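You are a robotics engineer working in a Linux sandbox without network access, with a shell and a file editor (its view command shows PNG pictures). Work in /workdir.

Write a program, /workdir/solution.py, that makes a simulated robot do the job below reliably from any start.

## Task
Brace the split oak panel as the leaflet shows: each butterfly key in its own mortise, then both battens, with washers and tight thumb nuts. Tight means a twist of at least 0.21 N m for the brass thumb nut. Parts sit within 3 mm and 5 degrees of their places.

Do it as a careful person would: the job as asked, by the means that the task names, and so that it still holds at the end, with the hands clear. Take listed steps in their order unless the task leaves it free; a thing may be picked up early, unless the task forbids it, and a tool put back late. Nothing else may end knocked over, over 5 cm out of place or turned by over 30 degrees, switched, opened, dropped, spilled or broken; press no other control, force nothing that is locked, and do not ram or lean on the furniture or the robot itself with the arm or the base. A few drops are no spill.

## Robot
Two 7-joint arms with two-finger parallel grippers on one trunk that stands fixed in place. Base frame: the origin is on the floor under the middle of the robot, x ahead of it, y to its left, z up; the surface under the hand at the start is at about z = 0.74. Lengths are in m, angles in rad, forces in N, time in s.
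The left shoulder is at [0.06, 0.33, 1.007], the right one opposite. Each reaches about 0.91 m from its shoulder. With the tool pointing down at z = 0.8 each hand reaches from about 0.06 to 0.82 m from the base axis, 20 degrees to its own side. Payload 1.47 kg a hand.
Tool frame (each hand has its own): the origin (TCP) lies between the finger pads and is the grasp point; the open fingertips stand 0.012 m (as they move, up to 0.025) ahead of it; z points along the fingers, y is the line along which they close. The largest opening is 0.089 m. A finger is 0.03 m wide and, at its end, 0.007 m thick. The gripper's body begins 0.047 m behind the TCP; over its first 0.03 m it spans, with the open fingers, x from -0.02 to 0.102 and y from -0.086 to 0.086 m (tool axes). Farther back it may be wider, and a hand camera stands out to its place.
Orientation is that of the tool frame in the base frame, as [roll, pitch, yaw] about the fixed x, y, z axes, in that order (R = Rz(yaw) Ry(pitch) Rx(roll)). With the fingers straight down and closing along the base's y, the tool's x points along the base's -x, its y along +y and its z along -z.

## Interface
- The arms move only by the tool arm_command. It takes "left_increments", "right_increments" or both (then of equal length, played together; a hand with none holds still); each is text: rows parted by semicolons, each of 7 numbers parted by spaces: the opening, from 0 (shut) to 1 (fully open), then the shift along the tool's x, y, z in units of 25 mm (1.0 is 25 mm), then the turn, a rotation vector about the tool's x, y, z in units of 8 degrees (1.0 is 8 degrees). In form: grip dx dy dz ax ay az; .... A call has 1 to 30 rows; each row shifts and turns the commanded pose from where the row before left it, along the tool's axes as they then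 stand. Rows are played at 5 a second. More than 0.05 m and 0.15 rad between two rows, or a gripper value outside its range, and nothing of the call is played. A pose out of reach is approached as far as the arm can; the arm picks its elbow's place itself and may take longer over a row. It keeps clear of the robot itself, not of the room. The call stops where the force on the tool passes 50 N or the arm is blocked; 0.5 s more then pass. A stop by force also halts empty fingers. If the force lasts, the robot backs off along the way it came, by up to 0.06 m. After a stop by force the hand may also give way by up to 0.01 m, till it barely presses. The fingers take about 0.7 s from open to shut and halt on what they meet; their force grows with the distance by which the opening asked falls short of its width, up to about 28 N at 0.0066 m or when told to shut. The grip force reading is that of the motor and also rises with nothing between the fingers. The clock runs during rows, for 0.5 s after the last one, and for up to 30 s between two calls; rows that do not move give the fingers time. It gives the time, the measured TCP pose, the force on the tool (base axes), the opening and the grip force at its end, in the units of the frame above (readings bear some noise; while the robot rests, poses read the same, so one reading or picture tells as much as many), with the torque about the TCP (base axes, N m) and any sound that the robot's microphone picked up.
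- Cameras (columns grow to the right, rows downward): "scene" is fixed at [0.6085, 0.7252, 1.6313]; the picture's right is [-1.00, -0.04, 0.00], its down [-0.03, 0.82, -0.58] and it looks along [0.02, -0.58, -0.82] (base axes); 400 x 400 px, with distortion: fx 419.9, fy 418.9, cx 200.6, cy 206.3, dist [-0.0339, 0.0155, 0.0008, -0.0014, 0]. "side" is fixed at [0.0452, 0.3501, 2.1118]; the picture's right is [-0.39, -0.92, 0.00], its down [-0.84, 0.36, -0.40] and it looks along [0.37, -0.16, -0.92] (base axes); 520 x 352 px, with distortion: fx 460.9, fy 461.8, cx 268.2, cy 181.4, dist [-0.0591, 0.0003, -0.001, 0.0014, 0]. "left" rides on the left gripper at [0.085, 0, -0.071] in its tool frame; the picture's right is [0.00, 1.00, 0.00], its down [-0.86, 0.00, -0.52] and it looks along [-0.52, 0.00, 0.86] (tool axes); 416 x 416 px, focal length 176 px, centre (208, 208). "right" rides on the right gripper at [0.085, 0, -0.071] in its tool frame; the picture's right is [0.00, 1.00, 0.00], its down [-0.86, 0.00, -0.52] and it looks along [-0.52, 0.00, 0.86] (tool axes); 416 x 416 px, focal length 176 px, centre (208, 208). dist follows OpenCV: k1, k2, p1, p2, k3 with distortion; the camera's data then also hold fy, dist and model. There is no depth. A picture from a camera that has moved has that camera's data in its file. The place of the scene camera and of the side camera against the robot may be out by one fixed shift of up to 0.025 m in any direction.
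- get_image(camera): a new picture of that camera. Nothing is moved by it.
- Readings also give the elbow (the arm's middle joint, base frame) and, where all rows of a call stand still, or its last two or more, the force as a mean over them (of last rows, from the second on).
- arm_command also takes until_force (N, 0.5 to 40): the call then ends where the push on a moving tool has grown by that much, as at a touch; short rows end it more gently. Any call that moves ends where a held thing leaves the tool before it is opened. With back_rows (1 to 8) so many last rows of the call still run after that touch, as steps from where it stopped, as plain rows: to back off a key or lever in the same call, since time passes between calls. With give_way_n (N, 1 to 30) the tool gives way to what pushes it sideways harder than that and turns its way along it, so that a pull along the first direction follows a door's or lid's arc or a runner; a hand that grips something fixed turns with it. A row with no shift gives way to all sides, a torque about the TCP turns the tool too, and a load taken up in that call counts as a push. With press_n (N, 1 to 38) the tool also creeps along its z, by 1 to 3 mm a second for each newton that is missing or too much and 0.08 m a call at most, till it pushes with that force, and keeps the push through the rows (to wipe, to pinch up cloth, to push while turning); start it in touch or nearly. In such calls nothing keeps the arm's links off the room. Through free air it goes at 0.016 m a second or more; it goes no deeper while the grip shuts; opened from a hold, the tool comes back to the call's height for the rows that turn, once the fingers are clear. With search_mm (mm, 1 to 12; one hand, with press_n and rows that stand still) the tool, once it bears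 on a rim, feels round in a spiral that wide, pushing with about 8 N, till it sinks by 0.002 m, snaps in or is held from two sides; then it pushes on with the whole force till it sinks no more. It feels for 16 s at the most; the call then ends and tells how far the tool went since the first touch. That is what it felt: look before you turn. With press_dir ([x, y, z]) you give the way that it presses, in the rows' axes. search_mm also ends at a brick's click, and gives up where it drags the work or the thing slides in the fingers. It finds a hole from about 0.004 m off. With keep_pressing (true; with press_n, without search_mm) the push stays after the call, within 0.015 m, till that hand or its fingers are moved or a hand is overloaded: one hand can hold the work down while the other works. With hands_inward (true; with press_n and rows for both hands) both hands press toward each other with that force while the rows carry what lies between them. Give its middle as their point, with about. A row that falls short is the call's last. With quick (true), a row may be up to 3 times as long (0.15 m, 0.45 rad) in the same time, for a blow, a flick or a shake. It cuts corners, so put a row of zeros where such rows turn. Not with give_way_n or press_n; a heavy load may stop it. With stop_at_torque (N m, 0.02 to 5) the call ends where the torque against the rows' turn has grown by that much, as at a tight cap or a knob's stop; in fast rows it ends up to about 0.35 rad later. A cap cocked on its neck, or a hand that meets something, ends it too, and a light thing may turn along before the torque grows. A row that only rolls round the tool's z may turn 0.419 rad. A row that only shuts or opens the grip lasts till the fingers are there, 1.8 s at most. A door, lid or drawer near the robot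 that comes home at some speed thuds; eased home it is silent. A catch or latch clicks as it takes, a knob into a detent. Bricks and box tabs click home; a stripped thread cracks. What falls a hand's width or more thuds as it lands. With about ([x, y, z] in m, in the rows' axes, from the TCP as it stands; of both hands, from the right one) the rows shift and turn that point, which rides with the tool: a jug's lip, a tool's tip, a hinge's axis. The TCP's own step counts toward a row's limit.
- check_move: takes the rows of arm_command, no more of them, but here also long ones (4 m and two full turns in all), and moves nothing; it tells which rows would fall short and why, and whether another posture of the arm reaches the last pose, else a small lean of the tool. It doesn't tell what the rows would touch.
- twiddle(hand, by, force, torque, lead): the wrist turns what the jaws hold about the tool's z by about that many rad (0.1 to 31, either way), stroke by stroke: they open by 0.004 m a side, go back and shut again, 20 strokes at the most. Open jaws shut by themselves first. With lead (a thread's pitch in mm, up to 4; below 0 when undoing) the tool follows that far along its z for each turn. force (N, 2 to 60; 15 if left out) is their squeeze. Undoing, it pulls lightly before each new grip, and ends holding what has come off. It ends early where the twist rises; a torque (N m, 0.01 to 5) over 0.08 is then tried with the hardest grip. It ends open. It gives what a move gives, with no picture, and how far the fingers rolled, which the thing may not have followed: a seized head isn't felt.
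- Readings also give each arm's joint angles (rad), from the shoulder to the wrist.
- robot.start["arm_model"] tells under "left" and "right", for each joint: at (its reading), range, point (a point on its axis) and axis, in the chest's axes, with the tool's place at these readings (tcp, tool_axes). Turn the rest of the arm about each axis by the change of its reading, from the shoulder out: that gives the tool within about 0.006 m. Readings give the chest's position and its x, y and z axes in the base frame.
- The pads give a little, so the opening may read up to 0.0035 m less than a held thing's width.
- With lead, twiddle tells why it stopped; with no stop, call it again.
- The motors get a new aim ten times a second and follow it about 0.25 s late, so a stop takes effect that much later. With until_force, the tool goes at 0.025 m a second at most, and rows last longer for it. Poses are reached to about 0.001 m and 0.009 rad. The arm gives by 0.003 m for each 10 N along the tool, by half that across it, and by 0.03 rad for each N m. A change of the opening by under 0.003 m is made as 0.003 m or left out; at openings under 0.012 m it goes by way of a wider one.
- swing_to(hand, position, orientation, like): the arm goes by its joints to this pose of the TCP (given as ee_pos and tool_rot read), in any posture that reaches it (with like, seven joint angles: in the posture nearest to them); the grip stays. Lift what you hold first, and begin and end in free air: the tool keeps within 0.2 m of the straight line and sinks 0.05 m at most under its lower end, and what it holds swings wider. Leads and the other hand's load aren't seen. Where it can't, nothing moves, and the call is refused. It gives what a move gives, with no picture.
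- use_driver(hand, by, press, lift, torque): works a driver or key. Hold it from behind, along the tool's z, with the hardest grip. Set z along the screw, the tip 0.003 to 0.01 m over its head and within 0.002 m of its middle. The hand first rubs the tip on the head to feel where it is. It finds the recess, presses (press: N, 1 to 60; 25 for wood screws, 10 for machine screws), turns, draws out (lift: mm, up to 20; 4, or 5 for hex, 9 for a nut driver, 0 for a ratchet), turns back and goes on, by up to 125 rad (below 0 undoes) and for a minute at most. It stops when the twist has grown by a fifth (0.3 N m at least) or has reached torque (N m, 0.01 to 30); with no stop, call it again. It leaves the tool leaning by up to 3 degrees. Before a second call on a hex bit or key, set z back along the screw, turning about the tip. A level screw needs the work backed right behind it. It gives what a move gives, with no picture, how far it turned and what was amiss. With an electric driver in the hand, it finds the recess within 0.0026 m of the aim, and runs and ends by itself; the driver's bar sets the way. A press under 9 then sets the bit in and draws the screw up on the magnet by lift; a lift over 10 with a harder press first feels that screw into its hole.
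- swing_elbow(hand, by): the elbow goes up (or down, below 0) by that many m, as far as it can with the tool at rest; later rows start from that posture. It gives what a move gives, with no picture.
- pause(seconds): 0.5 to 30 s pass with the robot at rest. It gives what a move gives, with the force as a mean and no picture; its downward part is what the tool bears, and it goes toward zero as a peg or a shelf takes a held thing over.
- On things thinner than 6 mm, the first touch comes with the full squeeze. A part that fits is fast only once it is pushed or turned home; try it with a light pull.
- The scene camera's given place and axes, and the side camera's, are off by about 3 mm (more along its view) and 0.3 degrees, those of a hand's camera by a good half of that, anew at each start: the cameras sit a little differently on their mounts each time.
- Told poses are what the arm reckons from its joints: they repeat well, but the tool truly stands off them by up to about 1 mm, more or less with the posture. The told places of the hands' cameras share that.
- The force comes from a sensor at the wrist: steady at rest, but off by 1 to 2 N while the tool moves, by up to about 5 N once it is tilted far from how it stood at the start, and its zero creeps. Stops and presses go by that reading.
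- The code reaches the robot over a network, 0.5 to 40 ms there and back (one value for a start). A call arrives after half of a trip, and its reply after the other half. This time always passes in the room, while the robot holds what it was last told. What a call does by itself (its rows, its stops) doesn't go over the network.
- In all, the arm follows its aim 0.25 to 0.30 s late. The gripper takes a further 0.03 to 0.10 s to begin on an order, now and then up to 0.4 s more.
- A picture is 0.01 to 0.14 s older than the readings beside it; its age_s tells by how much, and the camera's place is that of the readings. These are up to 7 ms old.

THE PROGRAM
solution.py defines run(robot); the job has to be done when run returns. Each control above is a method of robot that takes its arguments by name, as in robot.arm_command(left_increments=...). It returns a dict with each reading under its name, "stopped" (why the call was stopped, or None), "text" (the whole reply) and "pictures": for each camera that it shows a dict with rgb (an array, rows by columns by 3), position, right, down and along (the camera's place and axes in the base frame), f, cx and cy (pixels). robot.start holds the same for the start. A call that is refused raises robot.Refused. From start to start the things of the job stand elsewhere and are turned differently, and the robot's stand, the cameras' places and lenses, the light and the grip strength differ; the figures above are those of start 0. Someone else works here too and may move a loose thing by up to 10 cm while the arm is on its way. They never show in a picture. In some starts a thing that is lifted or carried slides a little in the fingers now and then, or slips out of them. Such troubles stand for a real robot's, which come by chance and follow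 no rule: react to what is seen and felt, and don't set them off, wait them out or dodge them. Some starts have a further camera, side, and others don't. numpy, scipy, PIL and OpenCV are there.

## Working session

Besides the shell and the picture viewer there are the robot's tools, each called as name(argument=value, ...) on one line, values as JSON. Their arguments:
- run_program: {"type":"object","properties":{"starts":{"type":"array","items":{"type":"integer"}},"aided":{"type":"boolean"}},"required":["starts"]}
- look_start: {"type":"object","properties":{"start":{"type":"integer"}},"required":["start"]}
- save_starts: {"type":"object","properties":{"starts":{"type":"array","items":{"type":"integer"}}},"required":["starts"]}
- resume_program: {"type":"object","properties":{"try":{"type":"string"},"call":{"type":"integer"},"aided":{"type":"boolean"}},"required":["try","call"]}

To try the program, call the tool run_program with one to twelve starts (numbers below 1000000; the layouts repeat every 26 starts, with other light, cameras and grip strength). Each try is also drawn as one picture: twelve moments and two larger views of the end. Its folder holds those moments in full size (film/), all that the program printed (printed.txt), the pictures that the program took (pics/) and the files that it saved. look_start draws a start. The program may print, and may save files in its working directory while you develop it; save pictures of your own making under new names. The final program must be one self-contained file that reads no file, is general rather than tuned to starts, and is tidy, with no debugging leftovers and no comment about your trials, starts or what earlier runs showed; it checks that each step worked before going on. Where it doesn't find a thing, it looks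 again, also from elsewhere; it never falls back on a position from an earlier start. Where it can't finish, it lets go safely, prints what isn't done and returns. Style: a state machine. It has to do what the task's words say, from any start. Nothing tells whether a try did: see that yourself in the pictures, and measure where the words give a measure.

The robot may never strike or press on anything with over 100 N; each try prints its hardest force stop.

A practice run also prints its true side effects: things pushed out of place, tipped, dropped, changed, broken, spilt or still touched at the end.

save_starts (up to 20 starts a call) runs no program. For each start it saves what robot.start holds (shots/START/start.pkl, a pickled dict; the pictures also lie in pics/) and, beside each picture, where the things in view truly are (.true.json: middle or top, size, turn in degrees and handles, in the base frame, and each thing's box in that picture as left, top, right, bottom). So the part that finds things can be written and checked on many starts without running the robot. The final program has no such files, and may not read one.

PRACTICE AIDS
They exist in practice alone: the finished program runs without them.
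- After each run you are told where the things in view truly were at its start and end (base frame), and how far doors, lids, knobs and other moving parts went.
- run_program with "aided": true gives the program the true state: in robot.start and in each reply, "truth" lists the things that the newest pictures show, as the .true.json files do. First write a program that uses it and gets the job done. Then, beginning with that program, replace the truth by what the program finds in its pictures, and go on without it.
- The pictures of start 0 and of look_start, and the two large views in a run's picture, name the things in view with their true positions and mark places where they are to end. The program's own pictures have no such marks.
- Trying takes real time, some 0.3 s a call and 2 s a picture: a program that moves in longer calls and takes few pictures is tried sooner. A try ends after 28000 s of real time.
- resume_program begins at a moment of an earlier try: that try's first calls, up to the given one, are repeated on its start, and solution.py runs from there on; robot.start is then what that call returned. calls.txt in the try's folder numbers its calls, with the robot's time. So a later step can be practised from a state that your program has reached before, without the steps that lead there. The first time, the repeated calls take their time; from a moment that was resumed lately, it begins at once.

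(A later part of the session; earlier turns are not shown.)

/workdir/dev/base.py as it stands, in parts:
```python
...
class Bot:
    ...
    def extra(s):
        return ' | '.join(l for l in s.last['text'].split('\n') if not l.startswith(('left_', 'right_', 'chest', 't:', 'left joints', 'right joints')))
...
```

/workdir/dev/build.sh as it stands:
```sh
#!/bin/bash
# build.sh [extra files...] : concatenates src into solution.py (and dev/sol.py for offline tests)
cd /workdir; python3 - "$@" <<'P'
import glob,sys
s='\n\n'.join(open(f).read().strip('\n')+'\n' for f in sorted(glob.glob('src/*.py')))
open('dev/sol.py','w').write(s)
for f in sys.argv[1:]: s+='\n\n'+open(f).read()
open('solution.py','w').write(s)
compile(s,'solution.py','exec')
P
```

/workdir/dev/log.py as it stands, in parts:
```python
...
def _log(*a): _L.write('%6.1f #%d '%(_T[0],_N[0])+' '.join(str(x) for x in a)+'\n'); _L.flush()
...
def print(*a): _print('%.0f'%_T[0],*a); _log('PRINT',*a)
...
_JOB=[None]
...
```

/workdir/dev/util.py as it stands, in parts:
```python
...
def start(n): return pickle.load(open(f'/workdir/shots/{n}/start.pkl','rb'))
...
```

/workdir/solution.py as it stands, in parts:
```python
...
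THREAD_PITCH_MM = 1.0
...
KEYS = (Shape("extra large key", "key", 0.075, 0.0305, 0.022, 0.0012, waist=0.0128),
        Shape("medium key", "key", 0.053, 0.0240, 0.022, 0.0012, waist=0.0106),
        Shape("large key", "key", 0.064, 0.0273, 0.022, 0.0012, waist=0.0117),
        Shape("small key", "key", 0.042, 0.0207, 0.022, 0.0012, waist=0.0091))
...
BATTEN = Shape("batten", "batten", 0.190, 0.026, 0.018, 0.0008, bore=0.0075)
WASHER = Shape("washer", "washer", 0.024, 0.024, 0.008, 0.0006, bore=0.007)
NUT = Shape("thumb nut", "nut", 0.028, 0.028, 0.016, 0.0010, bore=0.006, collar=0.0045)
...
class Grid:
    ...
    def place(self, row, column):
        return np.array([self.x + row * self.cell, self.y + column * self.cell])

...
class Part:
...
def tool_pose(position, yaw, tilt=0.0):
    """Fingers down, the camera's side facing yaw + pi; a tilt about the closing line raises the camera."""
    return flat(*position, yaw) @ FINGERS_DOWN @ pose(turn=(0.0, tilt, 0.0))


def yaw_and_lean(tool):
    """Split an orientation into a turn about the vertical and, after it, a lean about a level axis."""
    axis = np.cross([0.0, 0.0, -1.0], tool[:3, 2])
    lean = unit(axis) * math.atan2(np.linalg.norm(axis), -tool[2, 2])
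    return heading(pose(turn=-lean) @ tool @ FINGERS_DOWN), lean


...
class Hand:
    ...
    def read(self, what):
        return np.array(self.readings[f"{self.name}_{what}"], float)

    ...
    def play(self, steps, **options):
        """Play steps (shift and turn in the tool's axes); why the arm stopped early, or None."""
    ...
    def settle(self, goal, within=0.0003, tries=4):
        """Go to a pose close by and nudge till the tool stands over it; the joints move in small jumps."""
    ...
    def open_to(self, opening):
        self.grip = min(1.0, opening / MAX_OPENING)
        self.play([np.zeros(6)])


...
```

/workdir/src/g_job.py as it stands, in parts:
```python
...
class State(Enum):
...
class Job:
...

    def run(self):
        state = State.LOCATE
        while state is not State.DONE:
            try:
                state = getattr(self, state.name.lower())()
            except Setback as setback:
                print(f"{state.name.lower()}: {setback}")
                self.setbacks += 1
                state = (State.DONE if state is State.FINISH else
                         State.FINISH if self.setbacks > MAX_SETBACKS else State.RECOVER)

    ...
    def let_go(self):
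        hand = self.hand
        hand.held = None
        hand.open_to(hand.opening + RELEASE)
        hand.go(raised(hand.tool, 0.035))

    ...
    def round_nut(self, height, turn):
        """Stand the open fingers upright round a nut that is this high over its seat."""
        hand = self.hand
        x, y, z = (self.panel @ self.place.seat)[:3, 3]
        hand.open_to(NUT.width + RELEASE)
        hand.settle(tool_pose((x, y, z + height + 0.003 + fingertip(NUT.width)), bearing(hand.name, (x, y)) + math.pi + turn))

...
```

```bash
cd /workdir && grep -v "  look" runs/013_start0/log.txt | awk '$1>653 && $1<870' | cut -c1-330; echo; grep -v "  look" runs/013_start2/log.txt | awk '$1>750 && $1<990' | cut -c1-330 | grep -E "twiddle|torque|until|press"
```

```text
 653.8 #465     l arm_com {'press_n': 10.0, 'search_mm': 3} pos [682.2 210.8 829.5] w 27.3 F [0.4 0.  2. ] Tz -0.030 yaw -3.134 j7 0.29 STOP stopped in row 4 (left hand): it sank and bears again, or is held from ['the left tool went since the first touch: [-0.0034, -0.0013, -0.0065]']
 653.8 #465 THREAD left 
 654.7 #466     l arm_com {} pos [682.2 210.8 829.4] w 38.1 F [-0.1 -0.2  1.3] Tz -0.010 yaw -3.134 j7 0.29  
 658.4 #468   settled [ 0.1  0.1 -0.5] [-0.4 -0.   0.9] goal [682.8 211.4 830.9]
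 659.4 #469     l arm_com {} pos [682.  211.3 829.8] w 27.3 F [-2.6  0.6  1.9] Tz -0.020 yaw -1.631 j7 1.67  
 664.9 #470     l arm_com {'press_n': 6} pos [681.5 209.9 829. ] w 27.3 F [-6.2 -0.5  5.1] Tz 0.000 yaw 1.157 j7 -1.55  
 666.1 #471     l arm_com {'until_force': 5.0} pos [681.5 209.9 829. ] w 27.3 F [-2.1 -1.6  1.4] Tz -0.020 yaw 1.157 j7 -1.55 STOP stopped in row 3 (left hand): the force on the tool changed by as much 
 666.1 #471 TIGHTEN left thumb nut on the far stud of the second batten
 667.0 #472     l arm_com {} pos [682.7 211.  829.5] w 38.5 F [-0.1 -0.4  0.9] Tz -0.020 yaw 1.157 j7 -1.56  
 673.5 #477   settled [ 0.3 -0.5  0.3] [ 1.6 -0.  -5.1] goal [682.8 211.4 830.9]
 714.2 #478     l twiddle {'by': 12.566370614359172, 'force': 20, 'torque': 0.27, 'lead': 1.0} pos [681.4 211.1 829.5] w 42.0 F [ 0.  -0.2  0.8] Tz -0.010 yaw -0.194 j7 -2.85  ['fingers rolled: 12.566']
 715.2 #479     l arm_com {} pos [681.5 211.1 829.5] w 38.1 F [-0.1 -0.3  0.9] Tz -0.010 yaw -0.194 j7 -2.85  
 721.5 #481   settled [-0.2  0.1 -0.3] [-1.6  0.  -3.1] goal [682.8 211.4 829.2]
 762.2 #482     l twiddle {'by': 12.566370614359172, 'force': 20, 'torque': 0.27, 'lead': 1.0} pos [681.9 211.  826.7] w 42.0 F [-0.2 -0.2  1.1] Tz -0.020 yaw -0.191 j7 -2.87  ['fingers rolled: 12.566']
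 762.9 #483     l arm_com {} pos [682.  211.  826.7] w 38.1 F [-0.2 -0.1  1.1] Tz -0.010 yaw -0.191 j7 -2.87  
 769.4 #485   settled [ 0.1 -0.   0.1] [ 1.6 -2.  -3.1] goal [682.8 211.4 827. ]
 807.1 #486     l twiddle {'by': 12.566370614359172, 'force': 20, 'torque': 0.27, 'lead': 1.0} pos [682.1 211.  825.5] w 42.3 F [-0.2 -0.7  0.9] Tz -0.020 yaw 0.897 j7 -1.87 STOP the twist at the wrist rose to the torque asked for ['fingers rolled: 8.535']
 807.8 #487     l arm_com {} pos [682.1 211.  825.5] w 37.4 F [-0.4 -0.7  0.8] Tz -0.010 yaw 0.897 j7 -1.87  
 814.7 #492   settled [ 0.6 -0.2  0.3] [-1.6 -1.   1.9] goal [682.8 211.4 825.4]
 817.0 #494     l arm_com {} pos [683.3 211.  825.7] w 27.6 F [-0.5 -1.3  1.1] Tz 0.020 yaw 2.962 j7 0.02  
 818.1 #495     l arm_com {'stop_at_torque': 2.0} pos [683.1 211.  825.7] w 27.6 F [ 0.1 -3.4  1.1] Tz 0.290 yaw 2.947 j7 0.01  
 819.2 #496     l arm_com {'stop_at_torque': 2.0} pos [683.3 210.9 825.7] w 27.6 F [ 0.2 -3.9  1. ] Tz 0.140 yaw 2.925 j7 -0.01  
 820.4 #497     l arm_com {'stop_at_torque': 2.0} pos [683.3 210.8 825.7] w 27.6 F [ 0.2 -3.3  0.8] Tz 0.260 yaw 2.906 j7 -0.03  
 821.5 #498     l arm_com {'stop_at_torque': 2.0} pos [683.1 210.9 825.7] w 27.6 F [ 0.2 -3.6  1.1] Tz 0.250 yaw 2.886 j7 -0.05  
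 822.5 #499     l arm_com {} pos [683.3 212.  825.6] w 38.1 F [ 0.1 -0.2  1.1] Tz -0.020 yaw 2.877 j7 -0.06  
 824.0 #500 CHECK left thumb nut on the far stud of the second batten
 826.4 #503   fit check [ -0.2  -0.4  -0.9  11.  -48.6  -2.8] match 0.87 seen 0.29
 826.4 #503 CHOOSE left 
 826.4 #503 PICK left 
 830.1 #505   sight thumb nut ('0.96', array([-1.,  0.]))
 832.7 #507   sight thumb nut ('0.91', array([1., 0.]))
 833.6 #508   settled [-0.5 -0.3 -0.3] [-0.4 -3.   1.8] goal [661.  475.1 784.1]
 834.9 #509     l arm_com {'until_force': 4.0} pos [661.  475.2 769.1] w 46.5 F [-0.1 -0.3  0.7] Tz -0.010 yaw -2.882 j7 0.02  
 836.1 #510     l arm_com {} pos [660.9 475.2 769. ] w 28.0 F [ 0.  -0.4  0.8] Tz -0.020 yaw -2.882 j7 0.02  
 837.2 #511     l arm_com {'until_force': 12.0} pos [661.4 475.  780.7] w 28.0 F [ 0.  -0.7 -0.3] Tz -0.010 yaw -2.882 j7 0.02  
 837.2 #511   grip thumb nut [661.  475.1] left tilt 0.0 roll 0.0 w 28 cost 0.03 thumb nut on the near stud of the first batten
 837.2 #511 FIT left thumb nut on the near stud of the first batten
 843.4 #515   fit measure_hold [-0.2 -0.4  0.   2.8 -8.9  0. ] match 0.83 seen 0.29
 843.4 #515   fit measure_panel [-1.7  1.2 -0.1  3.   0.7  0.3] match 1.00 seen 0.36
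 847.1 #520   settled [-0.2 -0.3 -0.2] [-3.2  0.3  0.2] goal [546.9  39.8 840.7]
 848.7 #521     l arm_com {'until_force': 4.0} pos [546.8  40.6 830.6] w 28.0 F [-0.2  0.1  0.9] Tz 0.000 yaw 2.625 j7 0.13 STOP stopped in row 4 (left hand): the force on the tool changed by as much 
 848.7 #521 THREAD left 
 849.6 #522     l arm_com {} pos [546.8  40.5 830.6] w 38.1 F [ 0.2 -0.5  0.7] Tz -0.010 yaw 2.625 j7 0.13  
 855.7 #527   settled [ 0.   0.3 -0.1] [ 3.6 -2.   1.8] goal [546.3  39.7 830.9]
 856.7 #528     l arm_com {} pos [545.8  39.4 830.5] w 27.6 F [-1.4 -0.8  0.7] Tz -0.020 yaw -1.984 j7 1.69  
 862.2 #529     l arm_com {'press_n': 6} pos [547.7  41.6 829.8] w 27.6 F [-2.2  2.9  5.9] Tz 0.010 yaw 0.805 j7 -1.55  
 863.6 #530     l arm_com {'until_force': 5.0} pos [547.7  41.6 829.8] w 27.6 F [3.  0.9 0.9] Tz -0.040 yaw 0.807 j7 -1.55  
 864.9 #531     l arm_com {'press_n': 6.0} pos [547.7  41.6 829.8] w 27.6 F [-0.2  3.2  6. ] Tz -0.030 yaw 0.807 j7 -1.55  
 866.3 #532     l arm_com {} pos [547.7  41.6 829.8] w 38.1 F [ 0.2 -0.4  0.9] Tz -0.010 yaw 0.807 j7 -1.55  

 757.7 #510     l arm_com {'until_force': 4.0} pos [398.7  82.2 768.6] w 45.5 F [-0.1  0.1  0.2] Tz -0.010 yaw 2.615 j7 0.02  
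 759.8 #512     l arm_com {'until_force': 12.0} pos [399.2  82.7 780.3] w 28.1 F [ 0.3  0.1 -0.5] Tz -0.020 yaw 2.613 j7 0.05  
 768.8 #522     l arm_com {'until_force': 4.0} pos [495.4 211.  829.9] w 28.1 F [ 0.9 -0.8 -1.9] Tz -0.020 yaw 2.898 j7 -0.07 STOP stopped in row 4 (left hand): the force on the tool changed by as much 
 782.5 #530     l arm_com {'press_n': 6} pos [495.1 210.8 829.5] w 27.6 F [-2.5  0.2  4.2] Tz 0.020 yaw 1.076 j7 -1.84  
 784.2 #531     l arm_com {'until_force': 5.0} pos [495.1 210.8 829.5] w 27.6 F [-0.5  0.   0.1] Tz 0.000 yaw 1.074 j7 -1.84 STOP stopped in row 4 (left hand): the force on the tool changed by as much 
 838.1 #534     l twiddle {'by': 12.566370614359172, 'force': 20, 'torque': 0.27, 'lead': 1.0} pos [494.4 210.9 827.5] w 41.6 F [0.2 0.  0.3] Tz -0.020 yaw 2.871 j7 0.02  ['fingers rolled: 12.566']
 889.9 #538     l twiddle {'by': 12.566370614359172, 'force': 20, 'torque': 0.27, 'lead': 1.0} pos [495.  211.2 826.4] w 41.6 F [ 0.  -0.1  0.3] Tz -0.010 yaw 2.872 j7 0.02  ['fingers rolled: 12.566']
 954.3 #544     l twiddle {'by': 12.566370614359172, 'force': 20, 'torque': 0.27, 'lead': 1.0} pos [495.2 211.2 822.7] w 41.6 F [ 0.2 -0.5  0.2] Tz -0.010 yaw 2.638 j7 -0.21  ['fingers rolled: 12.566']
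 970.2 #548     l twiddle {'by': 12.566370614359172, 'force': 20, 'torque': 0.27, 'lead': 1.0} pos [494.  211.5 823.3] w 42.4 F [0.2 0.  0.3] Tz -0.010 yaw 2.526 j7 -0.32 STOP the twist at the wrist rose to the torque asked for ['fingers rolled: 0.297']
 978.7 #557     l arm_com {'stop_at_torque': 2.0} pos [495.1 210.9 823.1] w 28.1 F [ 0.1 -0.7  0.1] Tz 0.180 yaw 2.863 j7 0.01  
 979.9 #558     l arm_com {'stop_at_torque': 2.0} pos [495.1 210.9 823. ] w 28.1 F [ 0.1 -0.1  0.4] Tz 0.180 yaw 2.840 j7 -0.01  
 981.0 #559     l arm_com {'stop_at_torque': 2.0} pos [495.1 210.9 823. ] w 28.1 F [ 0.3 -0.5  0.5] Tz 0.060 yaw 2.826 j7 -0.03  
 982.2 #560     l arm_com {'stop_at_torque': 2.0} pos [495.1 210.9 822.9] w 28.1 F [0.2 0.  0.3] Tz 0.050 yaw 2.801 j7 -0.05  
```

```bash
cd /workdir && grep -v "  look" runs/013_start2/log.txt | awk '$1<560 || $1>990' | cut -c1-200 | grep -E "FIT|PRINT|measure|until_force': [45].0} pos \[(4[89]|5|6[0-4]).* (79|8[0-9])|press_n|check" | cut -c1-170| sed -n '20,200p'; for f in runs/013_start0/s_*; do echo $(stat -c %y $f | cut -c12-19) $(basename $f); done | tail -12
```

```text
 215.7 #140 FIT left small key
 221.3 #144   fit measure_hold [ 0.   1.9  0.1  2.8 -0.4  0.4] match 0.62 seen 0.25
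 221.3 #144   fit measure_panel [ 3.9 -0.9  0.7 -1.5 -1.  -2.3] match 0.98 seen 0.39
 226.9 #150     l arm_com {'until_force': 4.0} pos [563.2 262.4 797.4] w 42.1 F [ 0.  -0.3  0.2] Tz -0.010 yaw 1.594 j7 -1.73 STOP stopped in row 5 (left hand): the force
 228.3 #151     l arm_com {'press_n': 10.0} pos [563.5 262.4 797.3] w 42.1 F [-4.1  0.5 10.9] Tz -0.010 yaw 1.596 j7 -1.74  
 234.7 #157   fit check [ -0.1  -0.7   0.6 -63.4 -10.5  21.7] match 0.68 seen 0.29
 245.3 #165 FIT left second batten
 249.1 #169   fit measure_hold [-0.9 -0.3  0.5  0.5 -3.8 13.5] match 0.86 seen 0.22
 249.1 #169   fit measure_panel [-0.9 -0.5  0.2 -0.8  1.   0.7] match 0.98 seen 0.53
 256.8 #175     l arm_com {'until_force': 4.0} pos [563.8 210.5 800.2] w 26.0 F [-0.2  0.1  0. ] Tz -0.010 yaw -3.127 j7 -0.13 STOP stopped in row 15 (left hand): the for
 258.2 #176     l arm_com {'press_n': 10.0} pos [564.2 210.3 800.2] w 26.0 F [-4.2  0.8 10.4] Tz 0.000 yaw -3.127 j7 -0.13  
 263.3 #182   fit check [ 0.5 -0.6 -0.  -6.7  5.9  6.6] match 0.89 seen 0.27
 276.8 #191 FIT left first batten
 281.0 #195   fit measure_hold [-0.   0.3  0.5 -0.7  4.  11.1] match 0.89 seen 0.22
 281.0 #195   fit measure_panel [-3.3  0.4 -0.  -0.3  0.8  0.6] match 0.99 seen 0.45
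 285.9 #201     l arm_com {'until_force': 4.0} pos [564.3  39.1 838.1] w 26.0 F [0.3 0.4 0.3] Tz -0.010 yaw -3.130 j7 0.25 STOP stopped in row 3 (left hand): the force on
 291.6 #202     l arm_com {'press_n': 10.0, 'search_mm': 3} pos [564.2  40.7 799.1] w 26.0 F [-0.1  0.1  0. ] Tz 0.010 yaw -3.133 j7 0.23 STOP stopped in row 4 (left hand
 292.9 #203     l arm_com {'press_n': 10.0} pos [564.4  40.6 799.1] w 26.0 F [-4.1  2.   9.3] Tz -0.010 yaw -3.133 j7 0.23  
 298.0 #209   fit check [ 0.5  1.3 -0.2 -9.3  7.1  0.2] match 0.89 seen 0.27
 309.6 #217 FIT left washer on the far stud of the first batten
 316.4 #221   fit measure_hold [ 0.6 -0.1  0.1 -2.3 12.2  0. ] match 0.80 seen 0.28
 316.4 #221   fit measure_panel [ 0.1 -1.   0.5 -2.3  3.8 -0.2] match 0.97 seen 0.65
 319.2 #223     l arm_com {'until_force': 4.0} pos [632.2  40.1 834.4] w 23.9 F [ 0.  -0.2  0.5] Tz 0.000 yaw 2.644 j7 -0.25 STOP stopped in row 4 (left hand): the force 
 324.8 #224     l arm_com {'press_n': 10.0, 'search_mm': 3} pos [630.3  40.9 813.9] w 23.9 F [-0.6  0.6  0.9] Tz 0.000 yaw 2.637 j7 -0.26 STOP stopped in row 4 (left hand
 326.1 #225     l arm_com {'press_n': 10.0} pos [630.7  41.  813.9] w 23.9 F [-6.3  3.1 11.2] Tz 0.000 yaw 2.639 j7 -0.26  
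 331.1 #231   fit check [ -0.8   0.   -1.4 -15.9  19.3   0. ] match 0.80 seen 0.30
 347.4 #240 FIT right washer on the near stud of the first batten
 350.8 #244   fit measure_hold [ 0.6  0.2 -0.1  0.6  4.7  0. ] match 0.87 seen 0.28
 350.8 #244   fit measure_panel [  1.3   1.3  -0.5  -0.4   0.3 -17. ] match 1.00 seen 0.26
 355.2 #247     r arm_com {'until_force': 4.0} pos [495.8  39.4 814.4] w 23.7 F [0.3 0.4 0.7] Tz 0.010 yaw -2.351 j7 0.11 STOP stopped in row 9 (right hand): the force on
 356.5 #248     r arm_com {'press_n': 10.0} pos [497.   40.2 814.1] w 23.7 F [-3.3 -1.9 11.3] Tz -0.010 yaw -2.351 j7 0.11  
 362.0 #254   fit check [ 1.1  1.5 -0.5 -7.4 22.1  0. ] match 0.67 seen 0.30
 373.9 #264 FIT right washer on the near stud of the second batten
 380.0 #268   fit measure_hold [ 0.1 -0.   0.1 -1.   7.7  0. ] match 0.82 seen 0.28
 380.0 #268   fit measure_panel [ 1.3  0.1 -1.3 -2.3  0.1  0.6] match 0.75 seen 0.32
 386.4 #274     r arm_com {'until_force': 4.0} pos [494.6 209.3 815.5] w 23.9 F [ 0.3 -0.2  0.8] Tz 0.010 yaw -2.342 j7 -0.15 STOP stopped in row 9 (right hand): the forc
 387.8 #275     r arm_com {'press_n': 10.0} pos [494.7 209.3 815.5] w 23.9 F [-1.9 -3.6  9.4] Tz 0.010 yaw -2.341 j7 -0.16  
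 393.6 #281   fit check [  0.7   0.3   2.4 -30.2   2.3  -0. ] match 0.80 seen 0.30
 431.4 #304 FIT left washer on the far stud of the second batten
 436.1 #308   fit measure_hold [ 0.2 -0.7 -0.5 -1.7 -3.6  0. ] match 0.84 seen 0.28
 436.1 #308   fit measure_panel [ 1.3 -2.4  2.3 -1.5  0.9 15.8] match 0.97 seen 0.48
 439.0 #311     l arm_com {'until_force': 4.0} pos [631.9 211.3 833.4] w 23.7 F [-0.3  0.   0. ] Tz 0.000 yaw 2.906 j7 -0.18 STOP stopped in row 4 (left hand): the force 
 440.4 #312     l arm_com {'press_n': 10.0} pos [631.9 211.3 820.4] w 23.7 F [ 0.2 -0.2  0. ] Tz 0.000 yaw 2.906 j7 -0.19  
 440.4 #312 PRINT fit: the washer on the far stud of the second batten stops 4 mm short
 461.1 #327 FIT left washer on the far stud of the second batten
 465.4 #331   fit measure_hold [-0.  -0.4 -0.4 -0.8 -7.9 -0. ] match 0.78 seen 0.29
 465.4 #331   fit measure_panel [ 0.  -0.1  0.3 -0.9 -0.4  1.4] match 0.98 seen 0.49
 470.6 #337     l arm_com {'until_force': 4.0} pos [631.8 210.8 832.7] w 23.9 F [ 0.   0.2 -0.3] Tz -0.010 yaw 2.907 j7 -0.19 STOP stopped in row 4 (left hand): the force
 471.9 #338     l arm_com {'press_n': 10.0} pos [631.9 210.7 816.2] w 23.9 F [ 0.1 -0.1 -0.1] Tz -0.010 yaw 2.907 j7 -0.20  
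 476.1 #343   fit check [ 0.1 -0.4 -2.   3.4 -1.3  0.4] match 0.64 seen 0.30
 488.4 #352 FIT left thumb nut on the far stud of the first batten
 493.3 #356   fit measure_hold [ 0.5 -0.1 -0.1  3.5 -1.4  0. ] match 0.68 seen 0.28
 493.3 #356   fit measure_panel [-4.3  1.5 -0.7 -1.9  1.7  0. ] match 0.98 seen 0.57
 498.7 #362     l arm_com {'until_force': 4.0} pos [632.5  40.3 829.3] w 26.8 F [0.4 0.1 0.4] Tz 0.000 yaw 2.639 j7 -0.15 STOP stopped in row 4 (left hand): the force on 
 512.5 #370     l arm_com {'press_n': 6} pos [632.   41.  829.7] w 27.6 F [-2.8  1.7  6.3] Tz 0.020 yaw 0.880 j7 -1.74  
 513.9 #371     l arm_com {'until_force': 5.0} pos [632.   41.  829.7] w 27.6 F [ 0.2 -0.1  0.6] Tz -0.020 yaw 0.880 j7 -1.74  
 515.3 #372     l arm_com {'press_n': 6.0} pos [632.   41.  829.7] w 27.6 F [-3.3  1.5  6.5] Tz -0.020 yaw 0.880 j7 -1.74  
 530.6 #378     l arm_com {'press_n': 6} pos [632.7  41.6 831.2] w 27.3 F [-1.4  1.2  5.1] Tz 0.010 yaw 0.880 j7 -1.71  
 532.0 #379     l arm_com {'until_force': 5.0} pos [632.7  41.6 831.2] w 27.3 F [ 1.8  1.6 -0.1] Tz -0.010 yaw 0.880 j7 -1.71  
 533.3 #380     l arm_com {'press_n': 6.0} pos [632.7  41.6 831.2] w 27.3 F [-2.7  4.2  7.9] Tz -0.020 yaw 0.880 j7 -1.71  
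 550.3 #388     l arm_com {'press_n': 6} pos [631.9  40.8 831.2] w 28.1 F [-0.2  1.3  5.7] Tz 0.020 yaw 0.879 j7 -1.69  
 551.6 #389     l arm_com {'until_force': 5.0} pos [631.9  40.8 831.2] w 28.1 F [ 3.4 -0.4  0. ] Tz -0.020 yaw 0.877 j7 -1.69  
 553.0 #390     l arm_com {'press_n': 6.0} pos [631.8  40.8 831.2] w 28.1 F [-0.7  2.   7.6] Tz 0.010 yaw 0.879 j7 -1.69  
 553.0 #390 PRINT thread: the thumb nut on the far stud of the first batten does not take its thread
1025.3 #588 FIT left thumb nut on the near stud of the first batten
1030.7 #592   fit measure_hold [ 0.3 -0.1 -0.1 -1.5 -5.2 -0. ] match 0.73 seen 0.28
1030.7 #592   fit measure_panel [-2.   1.1  0.8 -1.1 -0.   4.9] match 0.54 seen 0.37
1030.7 #592 PRINT fit: the panel is not where it was
1050.8 #605 FIT left thumb nut on the near stud of the first batten
1054.2 #609   fit measure_hold [-0.7 -0.  -0.  -0.4  0.9 -0. ] match 0.71 seen 0.28
1054.2 #609   fit measure_panel [-1.4  0.5  0.4 -0.6  0.1  3.8] match 0.52 seen 0.36
1054.2 #609 PRINT fit: the panel is not where it was
1074.2 #622 FIT left thumb nut on the near stud of the first batten
1077.6 #626   fit measure_hold [-0.3 -0.1 -0.1 -2.1 -2.2 -0. ] match 0.70 seen 0.28
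1077.6 #626   fit measure_panel [-4.2  0.3  0.1  0.9  0.3  1.6] match 0.83 seen 0.38
1083.2 #633     l arm_com {'until_force': 4.0} pos [495.3  40.4 839.2] w 26.8 F [-0.7 -0.1  2. ] Tz -0.010 yaw 2.648 j7 -0.25 STOP stopped in row 2 (left hand): the force
1096.6 #634     l arm_com {'press_n': 10.0, 'search_mm': 3} pos [497.9  39.3 839.3] w 26.8 F [-0.3 -0.8  0.9] Tz -0.010 yaw 2.618 j7 -0.28 STOP stopped in row 4 (left han
1098.0 #635     l arm_com {'press_n': 10.0} pos [498.1  39.  839.1] w 26.8 F [-4.6  1.6 10.7] Tz 0.010 yaw 2.618 j7 -0.27  
1098.0 #635 PRINT fit: the thumb nut on the near stud of the first batten stops 9 mm short
1118.4 #649 FIT left thumb nut on the near stud of the first batten
1121.8 #653   fit measure_hold [-0.  -0.6 -0.1  2.3  0.5 -0. ] match 0.66 seen 0.28
1121.8 #653   fit measure_panel [-0.4 -0.5  0.  -1.  -0.2 -0.7] match 0.74 seen 0.36
1126.7 #659     l arm_com {'until_force': 4.0} pos [494.5  39.2 840.2] w 27.6 F [-0.4  0.4  1.3] Tz -0.010 yaw 2.638 j7 -0.29 STOP stopped in row 2 (left hand): the force
1136.1 #660     l arm_com {'press_n': 10.0, 'search_mm': 3} pos [495.   41.8 838.4] w 27.6 F [0.  0.4 1.5] Tz 0.000 yaw 2.603 j7 -0.33 STOP stopped in row 4 (left hand): 
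1137.5 #661     l arm_com {'press_n': 10.0} pos [495.2  41.6 838.2] w 27.6 F [-2.1  1.8  8.4] Tz 0.020 yaw 2.604 j7 -0.33  
1137.5 #661 PRINT fit: the thumb nut on the near stud of the first batten stops 8 mm short
1158.9 #675 FIT left thumb nut on the near stud of the first batten
1162.5 #679   fit measure_hold [-0.4 -0.3  0.   1.6 -1.1 -0. ] match 0.70 seen 0.28
1162.5 #679   fit measure_panel [ 0.9  0.5  0.  -0.4 -0.1  2.9] match 0.95 seen 0.35
1167.3 #685     l arm_com {'until_force': 4.0} pos [495.8  38.8 840.2] w 27.6 F [-0.6  0.4  1. ] Tz 0.000 yaw 2.645 j7 -0.31 STOP stopped in row 2 (left hand): the force 
1176.6 #686     l arm_com {'press_n': 10.0, 'search_mm': 3} pos [494.8  40.4 838. ] w 27.6 F [-0.6 -0.6  0.8] Tz 0.000 yaw 2.615 j7 -0.34 STOP stopped in row 4 (left hand
1178.0 #687     l arm_com {'press_n': 10.0} pos [494.9  40.3 837.9] w 27.6 F [-4.7  1.4 10.6] Tz 0.010 yaw 2.617 j7 -0.34  
1178.0 #687 PRINT fit: the thumb nut on the near stud of the first batten stops 8 mm short
1178.0 #687 PRINT not done: the thumb nut on the far stud of the first batten
1178.0 #687 PRINT not done: the thumb nut on the near stud of the first batten
1178.0 #687 PRINT not done: the thumb nut on the far stud of the second batten
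13:12:47 s_0390_choose.pkl
13:13:04 s_0402_choose.pkl
13:13:25 s_0419_recover.pkl
13:13:41 s_0424_choose.pkl
13:14:21 s_0446_choose.pkl
13:15:05 s_0465_thread.pkl
13:20:48 s_0503_choose.pkl
13:21:11 s_0521_thread.pkl
13:22:59 s_0548_recover.pkl
13:23:25 s_0569_choose.pkl
13:25:07 s_0589_recover.pkl
13:25:21 s_0594_choose.pkl
```

```bash
cd /workdir && cat > dev/resume.py <<'E'
#!/usr/bin/env python3
# resume.py RUN CALL [STATE] [extra.py]: builds solution.py that takes up the job from a state dump
import sys,glob,base64,subprocess,zlib
run,call=sys.argv[1],int(sys.argv[2])
f=sorted(glob.glob(f'/workdir/runs/{run}/s_{call:04d}_*.pkl'))[-1]
state=sys.argv[3] if len(sys.argv)>3 else ''
blob=base64.b64encode(zlib.compress(open(f,'rb').read())).decode()
open('/workdir/dev/_resume.py','w').write(f'''
import base64 as _b64, zlib as _zl
def restored(robot):
    D=_pickle.loads(_zl.decompress(_b64.b64decode("{blob}")))
    shapes={{s.name:s for s in (*KEYS,BATTEN,WASHER,NUT)}}
    P=lambda p: p and Part(shapes[p[0]],p[1],0.9)
    for k,v in D['readings'].items(): robot.start.setdefault(k,v)
    J=Job(robot); _JOB[0]=J; _N[0]={call}
    J.panel,J.leaflet,J.bare=D['panel'],D['leaflet'],cv2.imdecode(D['bare'],0).astype(np.float32)/255
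    J.loose=[P(p) for p in D['loose']]
    for p,d in zip(J.places,D['done']): p.done=d
    for n,(m,h,w,g) in D['hands'].items(): H=J.hands[n]; H.mount,H.held,H.held_width,H.grip=m,P(h),w,g
    J.hand=J.hands[D['hand']]; J.part=P(D['part']); J.place=next((p for p in J.places if p.name==D['place']),None)
    return J,State[("{state}" or D['state']).upper()]
def run(robot):
    J,s=restored(robot); J.run(s)
''')
subprocess.run(['/workdir/dev/build.sh','dev/log.py','dev/_resume.py',*sys.argv[4:]],check=True)
print(f)
E
chmod +x dev/resume.py
python3 - <<'E'
s=open('/workdir/src/g_job.py').read()
s=s.replace("    def run(self):\n        state = State.LOCATE\n","    def run(self, state=State.LOCATE):\n")
open('/workdir/src/g_job.py','w').write(s)
E
cat > dev/x_nut.py <<'E'
def run(robot):
    J,_=restored(robot); h=J.hand; h.held=None
    seat=(J.panel@J.place.seat)[:3,3]
    def nut(tag):
        r=h.call('get_image',camera=h.name)
        t=min([t for t in r['truth'] if 'thumb' in t['name']],key=lambda t:np.linalg.norm(np.array(t['centre'][:2])-seat[:2]))
        _log('   NUT',tag,t['centre'],t['yaw'],t.get('tilt'),{k:v for k,v in t.items() if k not in('name','centre','yaw','tilt','size','foot_top_z','box')})
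    roll=lambda a: np.array([0,0,0,0,0,a])
    nut('start')
    J.round_nut(J.place.slide,2.3)
    for k in range(12):
        h.open_to(0.0)
        y0=h.turn
        st=h.play([roll(0.41)]*11,press_n=4,stop_at_torque=0.1)
        nut('stroke %d %s'%(k,st))
        if st: break
        h.open_to(NUT.width+0.008)
        h.play([roll(-0.41)]*11)
        t=h.tool; h.settle(tool_pose((*seat[:2],t[2,3]),yaw_and_lean(t)[0]),within=0.0006,tries=1)
    for rep in range(3):
        J.round_nut(0.0,0.5+rep*0.13); nut('open')
        h.open_to(0.0); nut('shut')
        for k in range(7):
            h.play([roll(0.04)],stop_at_torque=2.0); nut('step')
    J.round_nut(0.0,0.0); nut('open')
    h.call("twiddle", hand=h.name, by=2.0, force=20, torque=0.27, lead=THREAD_PITCH_MM); nut('twiddled')
    for tq in (0.22,0.26,0.30):
        J.round_nut(0.0,0.0); h.open_to(0.0); h.play([roll(0.02)]*25,stop_at_torque=tq); nut('stop %.2f'%tq)
    J.let_go()
E
ls runs/013_start2/s_*thread*; dev/resume.py 013_start2 522 thread dev/x_nut.py; sed -n 520,524p runs/013_start2/calls.txt
```

```text
runs/013_start2/s_0362_thread.pkl
runs/013_start2/s_0428_thread.pkl
runs/013_start2/s_0522_thread.pkl
/workdir/runs/013_start2/s_0522_thread.pkl
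520 766.5 s arm_command
521 767.3 s arm_command
522 768.8 s arm_command
523 769.8 s arm_command
524 772.9 s arm_command
```

resume_program(try="013_start2", call=522, aided=true)

```text
start 2: the program ran to its end; ended at 937 s after 151 calls; force stops 0; side effects: none; picture: runs/014_start2/film.png
truly, at the start (base frame, m): small butterfly key middle [0.644, -0.117, 0.751], turned -114.0 degrees; large butterfly key middle [0.603, 0.437, 0.751], turned 97.0 degrees; medium butterfly key middle [0.375, 0.35, 0.751], turned 51.0 degrees; extra large butterfly key middle [0.513, -0.173, 0.751], turned -109.0 degrees; pale batten middle [0.566, 0.37, 0.749], turned -87.0 degrees; pale batten middle [0.714, 0.149, 0.749], turned 15.0 degrees; thick white washer middle [0.404, 0.081, 0.744], turned 173.0 degrees; thick white washer middle [0.424, 0.463, 0.744], turned -80.0 degrees; thick white washer middle [0.741, -0.181, 0.744], turned -46.0 degrees; thick white washer middle [0.702, -0.1, 0.744], turned -36.0 degrees; brass thumb nut middle [0.701, 0.334, 0.748], turned -85.0 degrees; brass thumb nut middle [0.789, 0.373, 0.748], turned 8.0 degrees; brass thumb nut middle [0.716, -0.022, 0.748], turned 28.0 degrees; brass thumb nut middle [0.502, -0.11, 0.748], turned -70.0 degrees; split oak panel middle [0.564, 0.125, 0.776], turned -90.0 degrees; gilt capital middle [0.384, -0.288, 0.748], turned -90.0 degrees
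truly, at the end (base frame, m): small butterfly key middle [0.564, 0.263, 0.772], turned 91.0 degrees; large butterfly key middle [0.563, 0.153, 0.772], turned -90.0 degrees; medium butterfly key middle [0.563, 0.095, 0.772], turned -90.0 degrees; extra large butterfly key middle [0.564, -0.013, 0.772], turned -90.0 degrees; pale batten middle [0.564, 0.21, 0.779], turned -90.0 degrees; pale batten middle [0.564, 0.04, 0.779], turned 90.0 degrees; thick white washer middle [0.496, 0.04, 0.792], turned -173.0 degrees; thick white washer middle [0.496, 0.21, 0.792], turned -15.0 degrees; thick white washer middle [0.632, 0.211, 0.792], turned 102.0 degrees; brass thumb nut middle [0.631, 0.04, 0.808], turned -45.0 degrees; brass thumb nut middle [0.789, 0.373, 0.748], turned 8.0 degrees; brass thumb nut middle [0.495, 0.21, 0.804], turned 13.0 degrees; brass thumb nut middle [0.495, 0.04, 0.808], turned 70.0 degrees; split oak panel middle [0.563, 0.125, 0.776], turned -90.0 degrees; gilt gable middle [0.349, -0.55, 0.767], turned -90.0 degrees; red column middle [0.414, -0.41, 0.79], turned -90.0 degrees
```

```bash
cd /workdir; d=$(ls -d runs/* | tail -1); echo $d; cut -c1-230 $d/log.txt | grep -v settled
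```

```text
runs/014_start2
 768.8 #523    NUT start [0.496, 0.21, 0.81] 16.0 0 {}
 769.8 #524     l arm_com {} pos [495.5 210.9 830.1] w 38.0 F [-0.1  0.   0.5] Tz 0.000 yaw 2.898 j7 -0.07  
 778.1 #530     l arm_com {} pos [495.4 210.4 829.9] w 27.6 F [1.4 0.1 0.9] Tz 0.000 yaw -1.105 j7 2.18  
 782.2 #531     l arm_com {'press_n': 4, 'stop_at_torque': 0.1} pos [495.4 211.  828.7] w 27.3 F [-0.7  0.3  2.6] Tz 0.020 yaw 0.666 j7 -2.24  
 782.2 #532    NUT stroke 0 None [0.496, 0.21, 0.809] 116.0 0 {}
 783.2 #533     l arm_com {} pos [494.9 210.9 827.4] w 36.4 F [ 0.   0.  -0.1] Tz -0.010 yaw 0.666 j7 -2.24  
 787.6 #536     l arm_com {} pos [494.8 211.4 827.6] w 28.1 F [ 0.1 -0.1  0.6] Tz -0.030 yaw -1.105 j7 2.20  
 791.4 #537     l arm_com {'press_n': 4, 'stop_at_torque': 0.1} pos [494.8 210.2 826.4] w 28.1 F [-2.5 -2.   4.9] Tz 0.020 yaw 0.666 j7 -2.21  
 791.4 #538    NUT stroke 1 None [0.496, 0.21, 0.808] -142.0 0 {}
 792.8 #539     l arm_com {} pos [494.7 210.3 826.3] w 35.9 F [0.1 0.  0.3] Tz -0.010 yaw 0.662 j7 -2.21  
 797.3 #542     l arm_com {} pos [494.7 211.2 824.9] w 27.3 F [0.9 0.3 0.2] Tz -0.020 yaw -1.107 j7 2.23  
 800.9 #543     l arm_com {'press_n': 4, 'stop_at_torque': 0.1} pos [494.6 210.3 824.1] w 27.3 F [-1.2  0.   5.2] Tz 0.020 yaw 0.664 j7 -2.20  
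 800.9 #544    NUT stroke 2 None [0.496, 0.21, 0.808] -40.0 0 {}
 802.3 #545     l arm_com {} pos [494.4 210.4 823.9] w 36.4 F [0.  0.  0.2] Tz -0.010 yaw 0.660 j7 -2.20  
 807.0 #548     l arm_com {} pos [495.3 210.7 823. ] w 27.6 F [-1.2 -0.9  0.7] Tz -0.010 yaw -1.105 j7 2.25  
 810.4 #549     l arm_com {'press_n': 4, 'stop_at_torque': 0.1} pos [495.  210.6 822.1] w 27.6 F [-1.   0.3  3.1] Tz 0.020 yaw 0.664 j7 -2.18  
 810.4 #550    NUT stroke 3 None [0.496, 0.21, 0.807] 61.0 0 {}
 811.4 #551     l arm_com {} pos [494.9 210.9 820.3] w 35.6 F [ 0.1 -0.1  0.3] Tz -0.010 yaw 0.664 j7 -2.18  
 815.8 #554     l arm_com {} pos [494.9 210.6 821.1] w 27.6 F [1.  0.2 0.9] Tz 0.000 yaw -1.105 j7 2.27  
 819.0 #555     l arm_com {'press_n': 4, 'stop_at_torque': 0.1} pos [494.5 210.4 820.2] w 27.6 F [-1.2  0.7  5. ] Tz 0.010 yaw 0.662 j7 -2.16  
 819.0 #556    NUT stroke 4 None [0.496, 0.21, 0.806] 163.0 0 {}
 820.4 #557     l arm_com {} pos [494.5 210.5 820.2] w 35.6 F [0.3 0.  0.2] Tz -0.010 yaw 0.658 j7 -2.16  
 824.9 #560     l arm_com {} pos [494.8 210.6 818.4] w 26.8 F [-0.1  0.3  0.4] Tz -0.010 yaw -1.105 j7 2.27  
 829.1 #561     l arm_com {'press_n': 4, 'stop_at_torque': 0.1} pos [494.8 210.5 817.5] w 26.8 F [-1.8 -0.1  5.4] Tz 0.010 yaw 0.664 j7 -2.15  
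 829.1 #562    NUT stroke 5 None [0.496, 0.21, 0.806] -96.0 0 {}
 830.5 #563     l arm_com {} pos [494.8 210.6 817.4] w 35.9 F [0.5 0.  0.1] Tz -0.010 yaw 0.660 j7 -2.15  
 835.0 #566     l arm_com {} pos [494.4 211.4 816.1] w 27.6 F [ 0.3 -0.3  0.4] Tz -0.020 yaw -1.105 j7 2.28  
 839.1 #567     l arm_com {'press_n': 4, 'stop_at_torque': 0.1} pos [494.4 210.  815.2] w 27.6 F [-1.8 -1.9  3.8] Tz 0.000 yaw 0.665 j7 -2.14  
 839.1 #568    NUT stroke 6 None [0.496, 0.21, 0.805] 5.0 0 {}
 840.5 #569     l arm_com {} pos [494.3 210.1 815.1] w 35.6 F [ 0.3 -0.3  0.2] Tz -0.010 yaw 0.662 j7 -2.14  
 845.7 #573     l arm_com {} pos [494.5 211.  814. ] w 27.3 F [0.4 0.  0.2] Tz -0.040 yaw -1.107 j7 2.27  
 850.0 #574     l arm_com {'press_n': 4, 'stop_at_torque': 0.1} pos [494.5 210.3 813.1] w 26.8 F [-2.2 -0.5  4.5] Tz 0.010 yaw 0.665 j7 -2.13  
 850.0 #575    NUT stroke 7 None [0.496, 0.21, 0.804] 110.0 0 {}
 851.4 #576     l arm_com {} pos [494.4 210.3 813. ] w 35.9 F [0.3 0.  0.5] Tz -0.020 yaw 0.662 j7 -2.13  
 855.8 #579     l arm_com {} pos [495.  210.5 812.8] w 27.6 F [-0.3 -0.2  1.5] Tz 0.000 yaw -1.102 j7 2.27  
 857.5 #580     l arm_com {'press_n': 4, 'stop_at_torque': 0.1} pos [495.  210.6 812.7] w 27.6 F [ 1.  -0.6  0.3] Tz -0.120 yaw -2.399 j7 1.01 STOP stopped in row 4 (left hand): the torque grew by the amount asked; the 
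 857.5 #581    NUT stroke 8 stopped in row 4 (left hand): the torque grew by the amount asked; the commanded pose is now the measured one [0.496, 0.21, 0.804] 36.0 0 {}
 858.5 #582     l arm_com {} pos [494.9 210.6 812.6] w 37.7 F [0.1 0.  0.1] Tz -0.020 yaw -2.399 j7 1.01  
 862.8 #588    NUT open [0.496, 0.21, 0.804] 36.0 0 {}
 863.8 #589     l arm_com {} pos [495.2 210.5 824.5] w 27.6 F [-0.4  0.3  0.4] Tz -0.020 yaw -2.912 j7 0.51  
 863.8 #590    NUT shut [0.496, 0.21, 0.804] 36.0 0 {}
 864.6 #591     l arm_com {'stop_at_torque': 2.0} pos [495.2 210.5 824.5] w 27.6 F [-0.9  0.7  2.4] Tz 0.000 yaw -2.945 j7 0.47  
 864.6 #592    NUT step [0.496, 0.21, 0.804] 34.0 0 {}
 865.5 #593     l arm_com {'stop_at_torque': 2.0} pos [495.2 210.5 824.5] w 27.6 F [-0.7  0.5  2.6] Tz 0.060 yaw -2.987 j7 0.43  
 865.5 #594    NUT step [0.496, 0.21, 0.804] 32.0 0 {}
 866.2 #595     l arm_com {'stop_at_torque': 2.0} pos [495.2 210.5 824.5] w 27.6 F [-0.6  0.2  2.8] Tz 0.070 yaw -3.024 j7 0.39  
 866.2 #596    NUT step [0.496, 0.21, 0.804] 30.0 0 {}
 867.0 #597     l arm_com {'stop_at_torque': 2.0} pos [495.2 210.5 824.5] w 27.6 F [-0.8  0.8  3. ] Tz 0.100 yaw -3.062 j7 0.36  
 867.0 #598    NUT step [0.496, 0.21, 0.804] 27.0 0 {}
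 867.8 #599     l arm_com {'stop_at_torque': 2.0} pos [495.3 210.5 824.5] w 27.6 F [ 0.2 -0.4  0.3] Tz 0.070 yaw -3.107 j7 0.31  
 867.8 #600    NUT step [0.496, 0.21, 0.804] 25.0 0 {}
 868.6 #601     l arm_com {'stop_at_torque': 2.0} pos [495.3 210.5 824.5] w 27.6 F [ 0.1 -0.5  0.3] Tz 0.020 yaw -3.140 j7 0.28  
 868.6 #602    NUT step [0.496, 0.21, 0.804] 23.0 0 {}
 869.3 #603     l arm_com {'stop_at_torque': 2.0} pos [495.3 210.5 824.5] w 27.6 F [-0.8  0.   1.4] Tz 0.200 yaw 3.100 j7 0.24  
 869.3 #604    NUT step [0.496, 0.21, 0.804] 21.0 0 {}
 870.3 #605     l arm_com {} pos [495.2 210.5 824.4] w 38.0 F [-0.1 -0.2  0.3] Tz -0.020 yaw 3.100 j7 0.24  
 874.7 #611    NUT open [0.496, 0.21, 0.804] 21.0 0 {}
 875.7 #612     l arm_com {} pos [495.1 210.8 823.5] w 28.1 F [ 0.6 -1.3  0.5] Tz -0.080 yaw -2.783 j7 0.65  
 875.7 #613    NUT shut [0.495, 0.21, 0.804] 21.0 0 {}
 876.5 #614     l arm_com {'stop_at_torque': 2.0} pos [495.2 210.9 823.4] w 28.1 F [ 0.7 -0.9  0.2] Tz 0.120 yaw -2.814 j7 0.62  
 876.5 #615    NUT step [0.495, 0.21, 0.804] 21.0 0 {}
 877.2 #616     l arm_com {'stop_at_torque': 2.0} pos [495.  210.8 823.3] w 27.6 F [ 1.  -2.   0.3] Tz 0.100 yaw -2.858 j7 0.56  
 877.2 #617    NUT step [0.495, 0.21, 0.804] 21.0 0 {}
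 878.0 #618     l arm_com {'stop_at_torque': 2.0} pos [495.  210.8 823.2] w 27.6 F [ 0.5 -0.6 -0.1] Tz 0.090 yaw -2.894 j7 0.53  
 878.0 #619    NUT step [0.495, 0.21, 0.804] 21.0 0 {}
 878.8 #620     l arm_com {'stop_at_torque': 2.0} pos [494.9 210.8 823.1] w 27.6 F [ 0.1 -0.1  0.3] Tz 0.060 yaw -2.936 j7 0.49  
 878.8 #621    NUT step [0.495, 0.21, 0.804] 21.0 0 {}
 879.6 #622     l arm_com {'stop_at_torque': 2.0} pos [494.9 210.8 823. ] w 27.3 F [-0.1 -0.4  0.4] Tz 0.010 yaw -2.973 j7 0.45  
 879.6 #623    NUT step [0.495, 0.21, 0.804] 21.0 0 {}
 881.2 #624     l arm_com {'stop_at_torque': 2.0} pos [494.8 210.8 823.1] w 27.3 F [-0.6 -0.4  0.5] Tz 0.150 yaw -3.016 j7 0.41  
 881.2 #625    NUT step [0.495, 0.21, 0.804] 21.0 0 {}
 881.9 #626     l arm_com {'stop_at_torque': 2.0} pos [494.7 210.8 823.1] w 26.8 F [ 0.6 -0.9 -2.6] Tz 0.200 yaw -3.049 j7 0.37  
 881.9 #627    NUT step [0.495, 0.21, 0.804] 20.0 0 {}
 883.7 #628     l arm_com {} pos [494.5 211.2 823.5] w 38.5 F [-0.1  0.   0.3] Tz -0.020 yaw -3.060 j7 0.36  
 885.0 #630    NUT open [0.495, 0.21, 0.804] 20.0 0 {}
 886.0 #631     l arm_com {} pos [494.8 210.7 823.8] w 27.6 F [ 0.  -0.5  0.3] Tz -0.010 yaw -2.646 j7 0.78  
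 886.0 #632    NUT shut [0.495, 0.21, 0.804] 20.0 0 {}
 886.8 #633     l arm_com {'stop_at_torque': 2.0} pos [494.9 210.7 823.7] w 27.6 F [ 0.3 -0.5  0.2] Tz 0.220 yaw -2.676 j7 0.74  
 886.8 #634    NUT step [0.495, 0.21, 0.804] 19.0 0 {}
 887.6 #635     l arm_com {'stop_at_torque': 2.0} pos [495.  210.8 823.6] w 27.6 F [ 0.5 -0.2  0.2] Tz 0.180 yaw -2.718 j7 0.70  
 887.6 #636    NUT step [0.495, 0.21, 0.804] 18.0 0 {}
 888.4 #637     l arm_com {'stop_at_torque': 2.0} pos [495.  210.8 823.4] w 28.1 F [ 0.2 -0.4  0.3] Tz 0.160 yaw -2.762 j7 0.66  
 888.4 #638    NUT step [0.495, 0.21, 0.804] 18.0 0 {}
 889.1 #639     l arm_com {'stop_at_torque': 2.0} pos [495.  210.8 823.3] w 28.1 F [-0.1 -0.4  0.1] Tz 0.140 yaw -2.804 j7 0.62  
 889.1 #640    NUT step [0.495, 0.21, 0.804] 18.0 0 {}
 889.9 #641     l arm_com {'stop_at_torque': 2.0} pos [495.1 210.8 823.2] w 28.1 F [ 0.2 -0.3  0.2] Tz 0.120 yaw -2.844 j7 0.58  
 889.9 #642    NUT step [0.495, 0.21, 0.804] 18.0 0 {}
 891.5 #643     l arm_com {'stop_at_torque': 2.0} pos [494.8 210.7 823.2] w 27.6 F [ 1.  -0.8 -2. ] Tz 0.050 yaw -2.887 j7 0.54  
 891.5 #644    NUT step [0.495, 0.21, 0.804] 18.0 0 {}
 892.2 #645     l arm_com {'stop_at_torque': 2.0} pos [494.6 210.7 823.2] w 27.6 F [ 0.7 -0.7 -2.9] Tz 0.110 yaw -2.924 j7 0.50  
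 892.2 #646    NUT step [0.495, 0.21, 0.804] 18.0 0 {}
 894.0 #647     l arm_com {} pos [494.8 210.6 823.8] w 38.0 F [ 0.  -0.2  0.4] Tz -0.010 yaw -2.926 j7 0.50  
 895.5 #649    NUT open [0.495, 0.21, 0.804] 18.0 0 {}
 907.5 #650     l twiddle {'by': 2.0, 'force': 20, 'torque': 0.27, 'lead': 1.0} pos [494.5 210.7 823.6] w 42.4 F [0.  0.  0.3] Tz -0.010 yaw 2.613 j7 -0.23 STOP the twist at the wrist rose to the torque asked for ['fingers rolled:
 907.5 #651    NUT twiddled [0.495, 0.21, 0.804] 13.0 0 {}
 908.4 #652     l arm_com {} pos [494.5 210.7 823.6] w 37.7 F [-0.3  0.   0.3] Tz -0.010 yaw 2.613 j7 -0.23  
 910.5 #654     l arm_com {} pos [494.7 210.8 823.7] w 28.1 F [-0.5 -0.9  0.6] Tz 0.050 yaw 2.871 j7 0.02  
 915.4 #655     l arm_com {'stop_at_torque': 0.22} pos [494.8 210.7 823.4] w 26.8 F [-0.9 -0.1  0.4] Tz -0.230 yaw 2.597 j7 -0.26 STOP stopped in row 15 (left hand): the torque grew by the amount asked; th 
 915.4 #656    NUT stop 0.22 [0.496, 0.21, 0.804] 13.0 0 {}
 916.4 #657     l arm_com {} pos [495.  210.7 823.6] w 38.5 F [ 0.  -0.1  0.4] Tz -0.010 yaw 2.597 j7 -0.26  
 921.7 #663     l arm_com {} pos [495.3 210.8 824.1] w 28.1 F [0.2 0.8 0.6] Tz -0.010 yaw 2.878 j7 0.02  
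 926.4 #664     l arm_com {'stop_at_torque': 0.26} pos [494.6 211.2 823.4] w 27.3 F [-0.1  0.5  0.2] Tz 0.010 yaw 2.582 j7 -0.27 STOP stopped in row 16 (left hand): the torque grew by the amount asked; th 
 926.4 #665    NUT stop 0.26 [0.496, 0.21, 0.804] 13.0 0 {}
 927.3 #666     l arm_com {} pos [494.6 211.1 823.5] w 38.5 F [-0.2 -0.4 -0.1] Tz -0.010 yaw 2.582 j7 -0.27  
 930.2 #669     l arm_com {} pos [494.7 210.8 824.2] w 28.1 F [ 0.2 -0.2  0.2] Tz -0.010 yaw 2.877 j7 0.02  
 934.9 #670     l arm_com {'stop_at_torque': 0.3} pos [494.7 210.8 823.9] w 27.3 F [ 0.  -0.1  0.4] Tz -0.150 yaw 2.564 j7 -0.29 STOP stopped in row 17 (left hand): the torque grew by the amount asked; th 
 934.9 #671    NUT stop 0.30 [0.495, 0.21, 0.804] 13.0 0 {}
 935.9 #672     l arm_com {} pos [494.7 210.8 823.9] w 37.7 F [ 0.1 -0.1  0.1] Tz -0.010 yaw 2.572 j7 -0.28  
```

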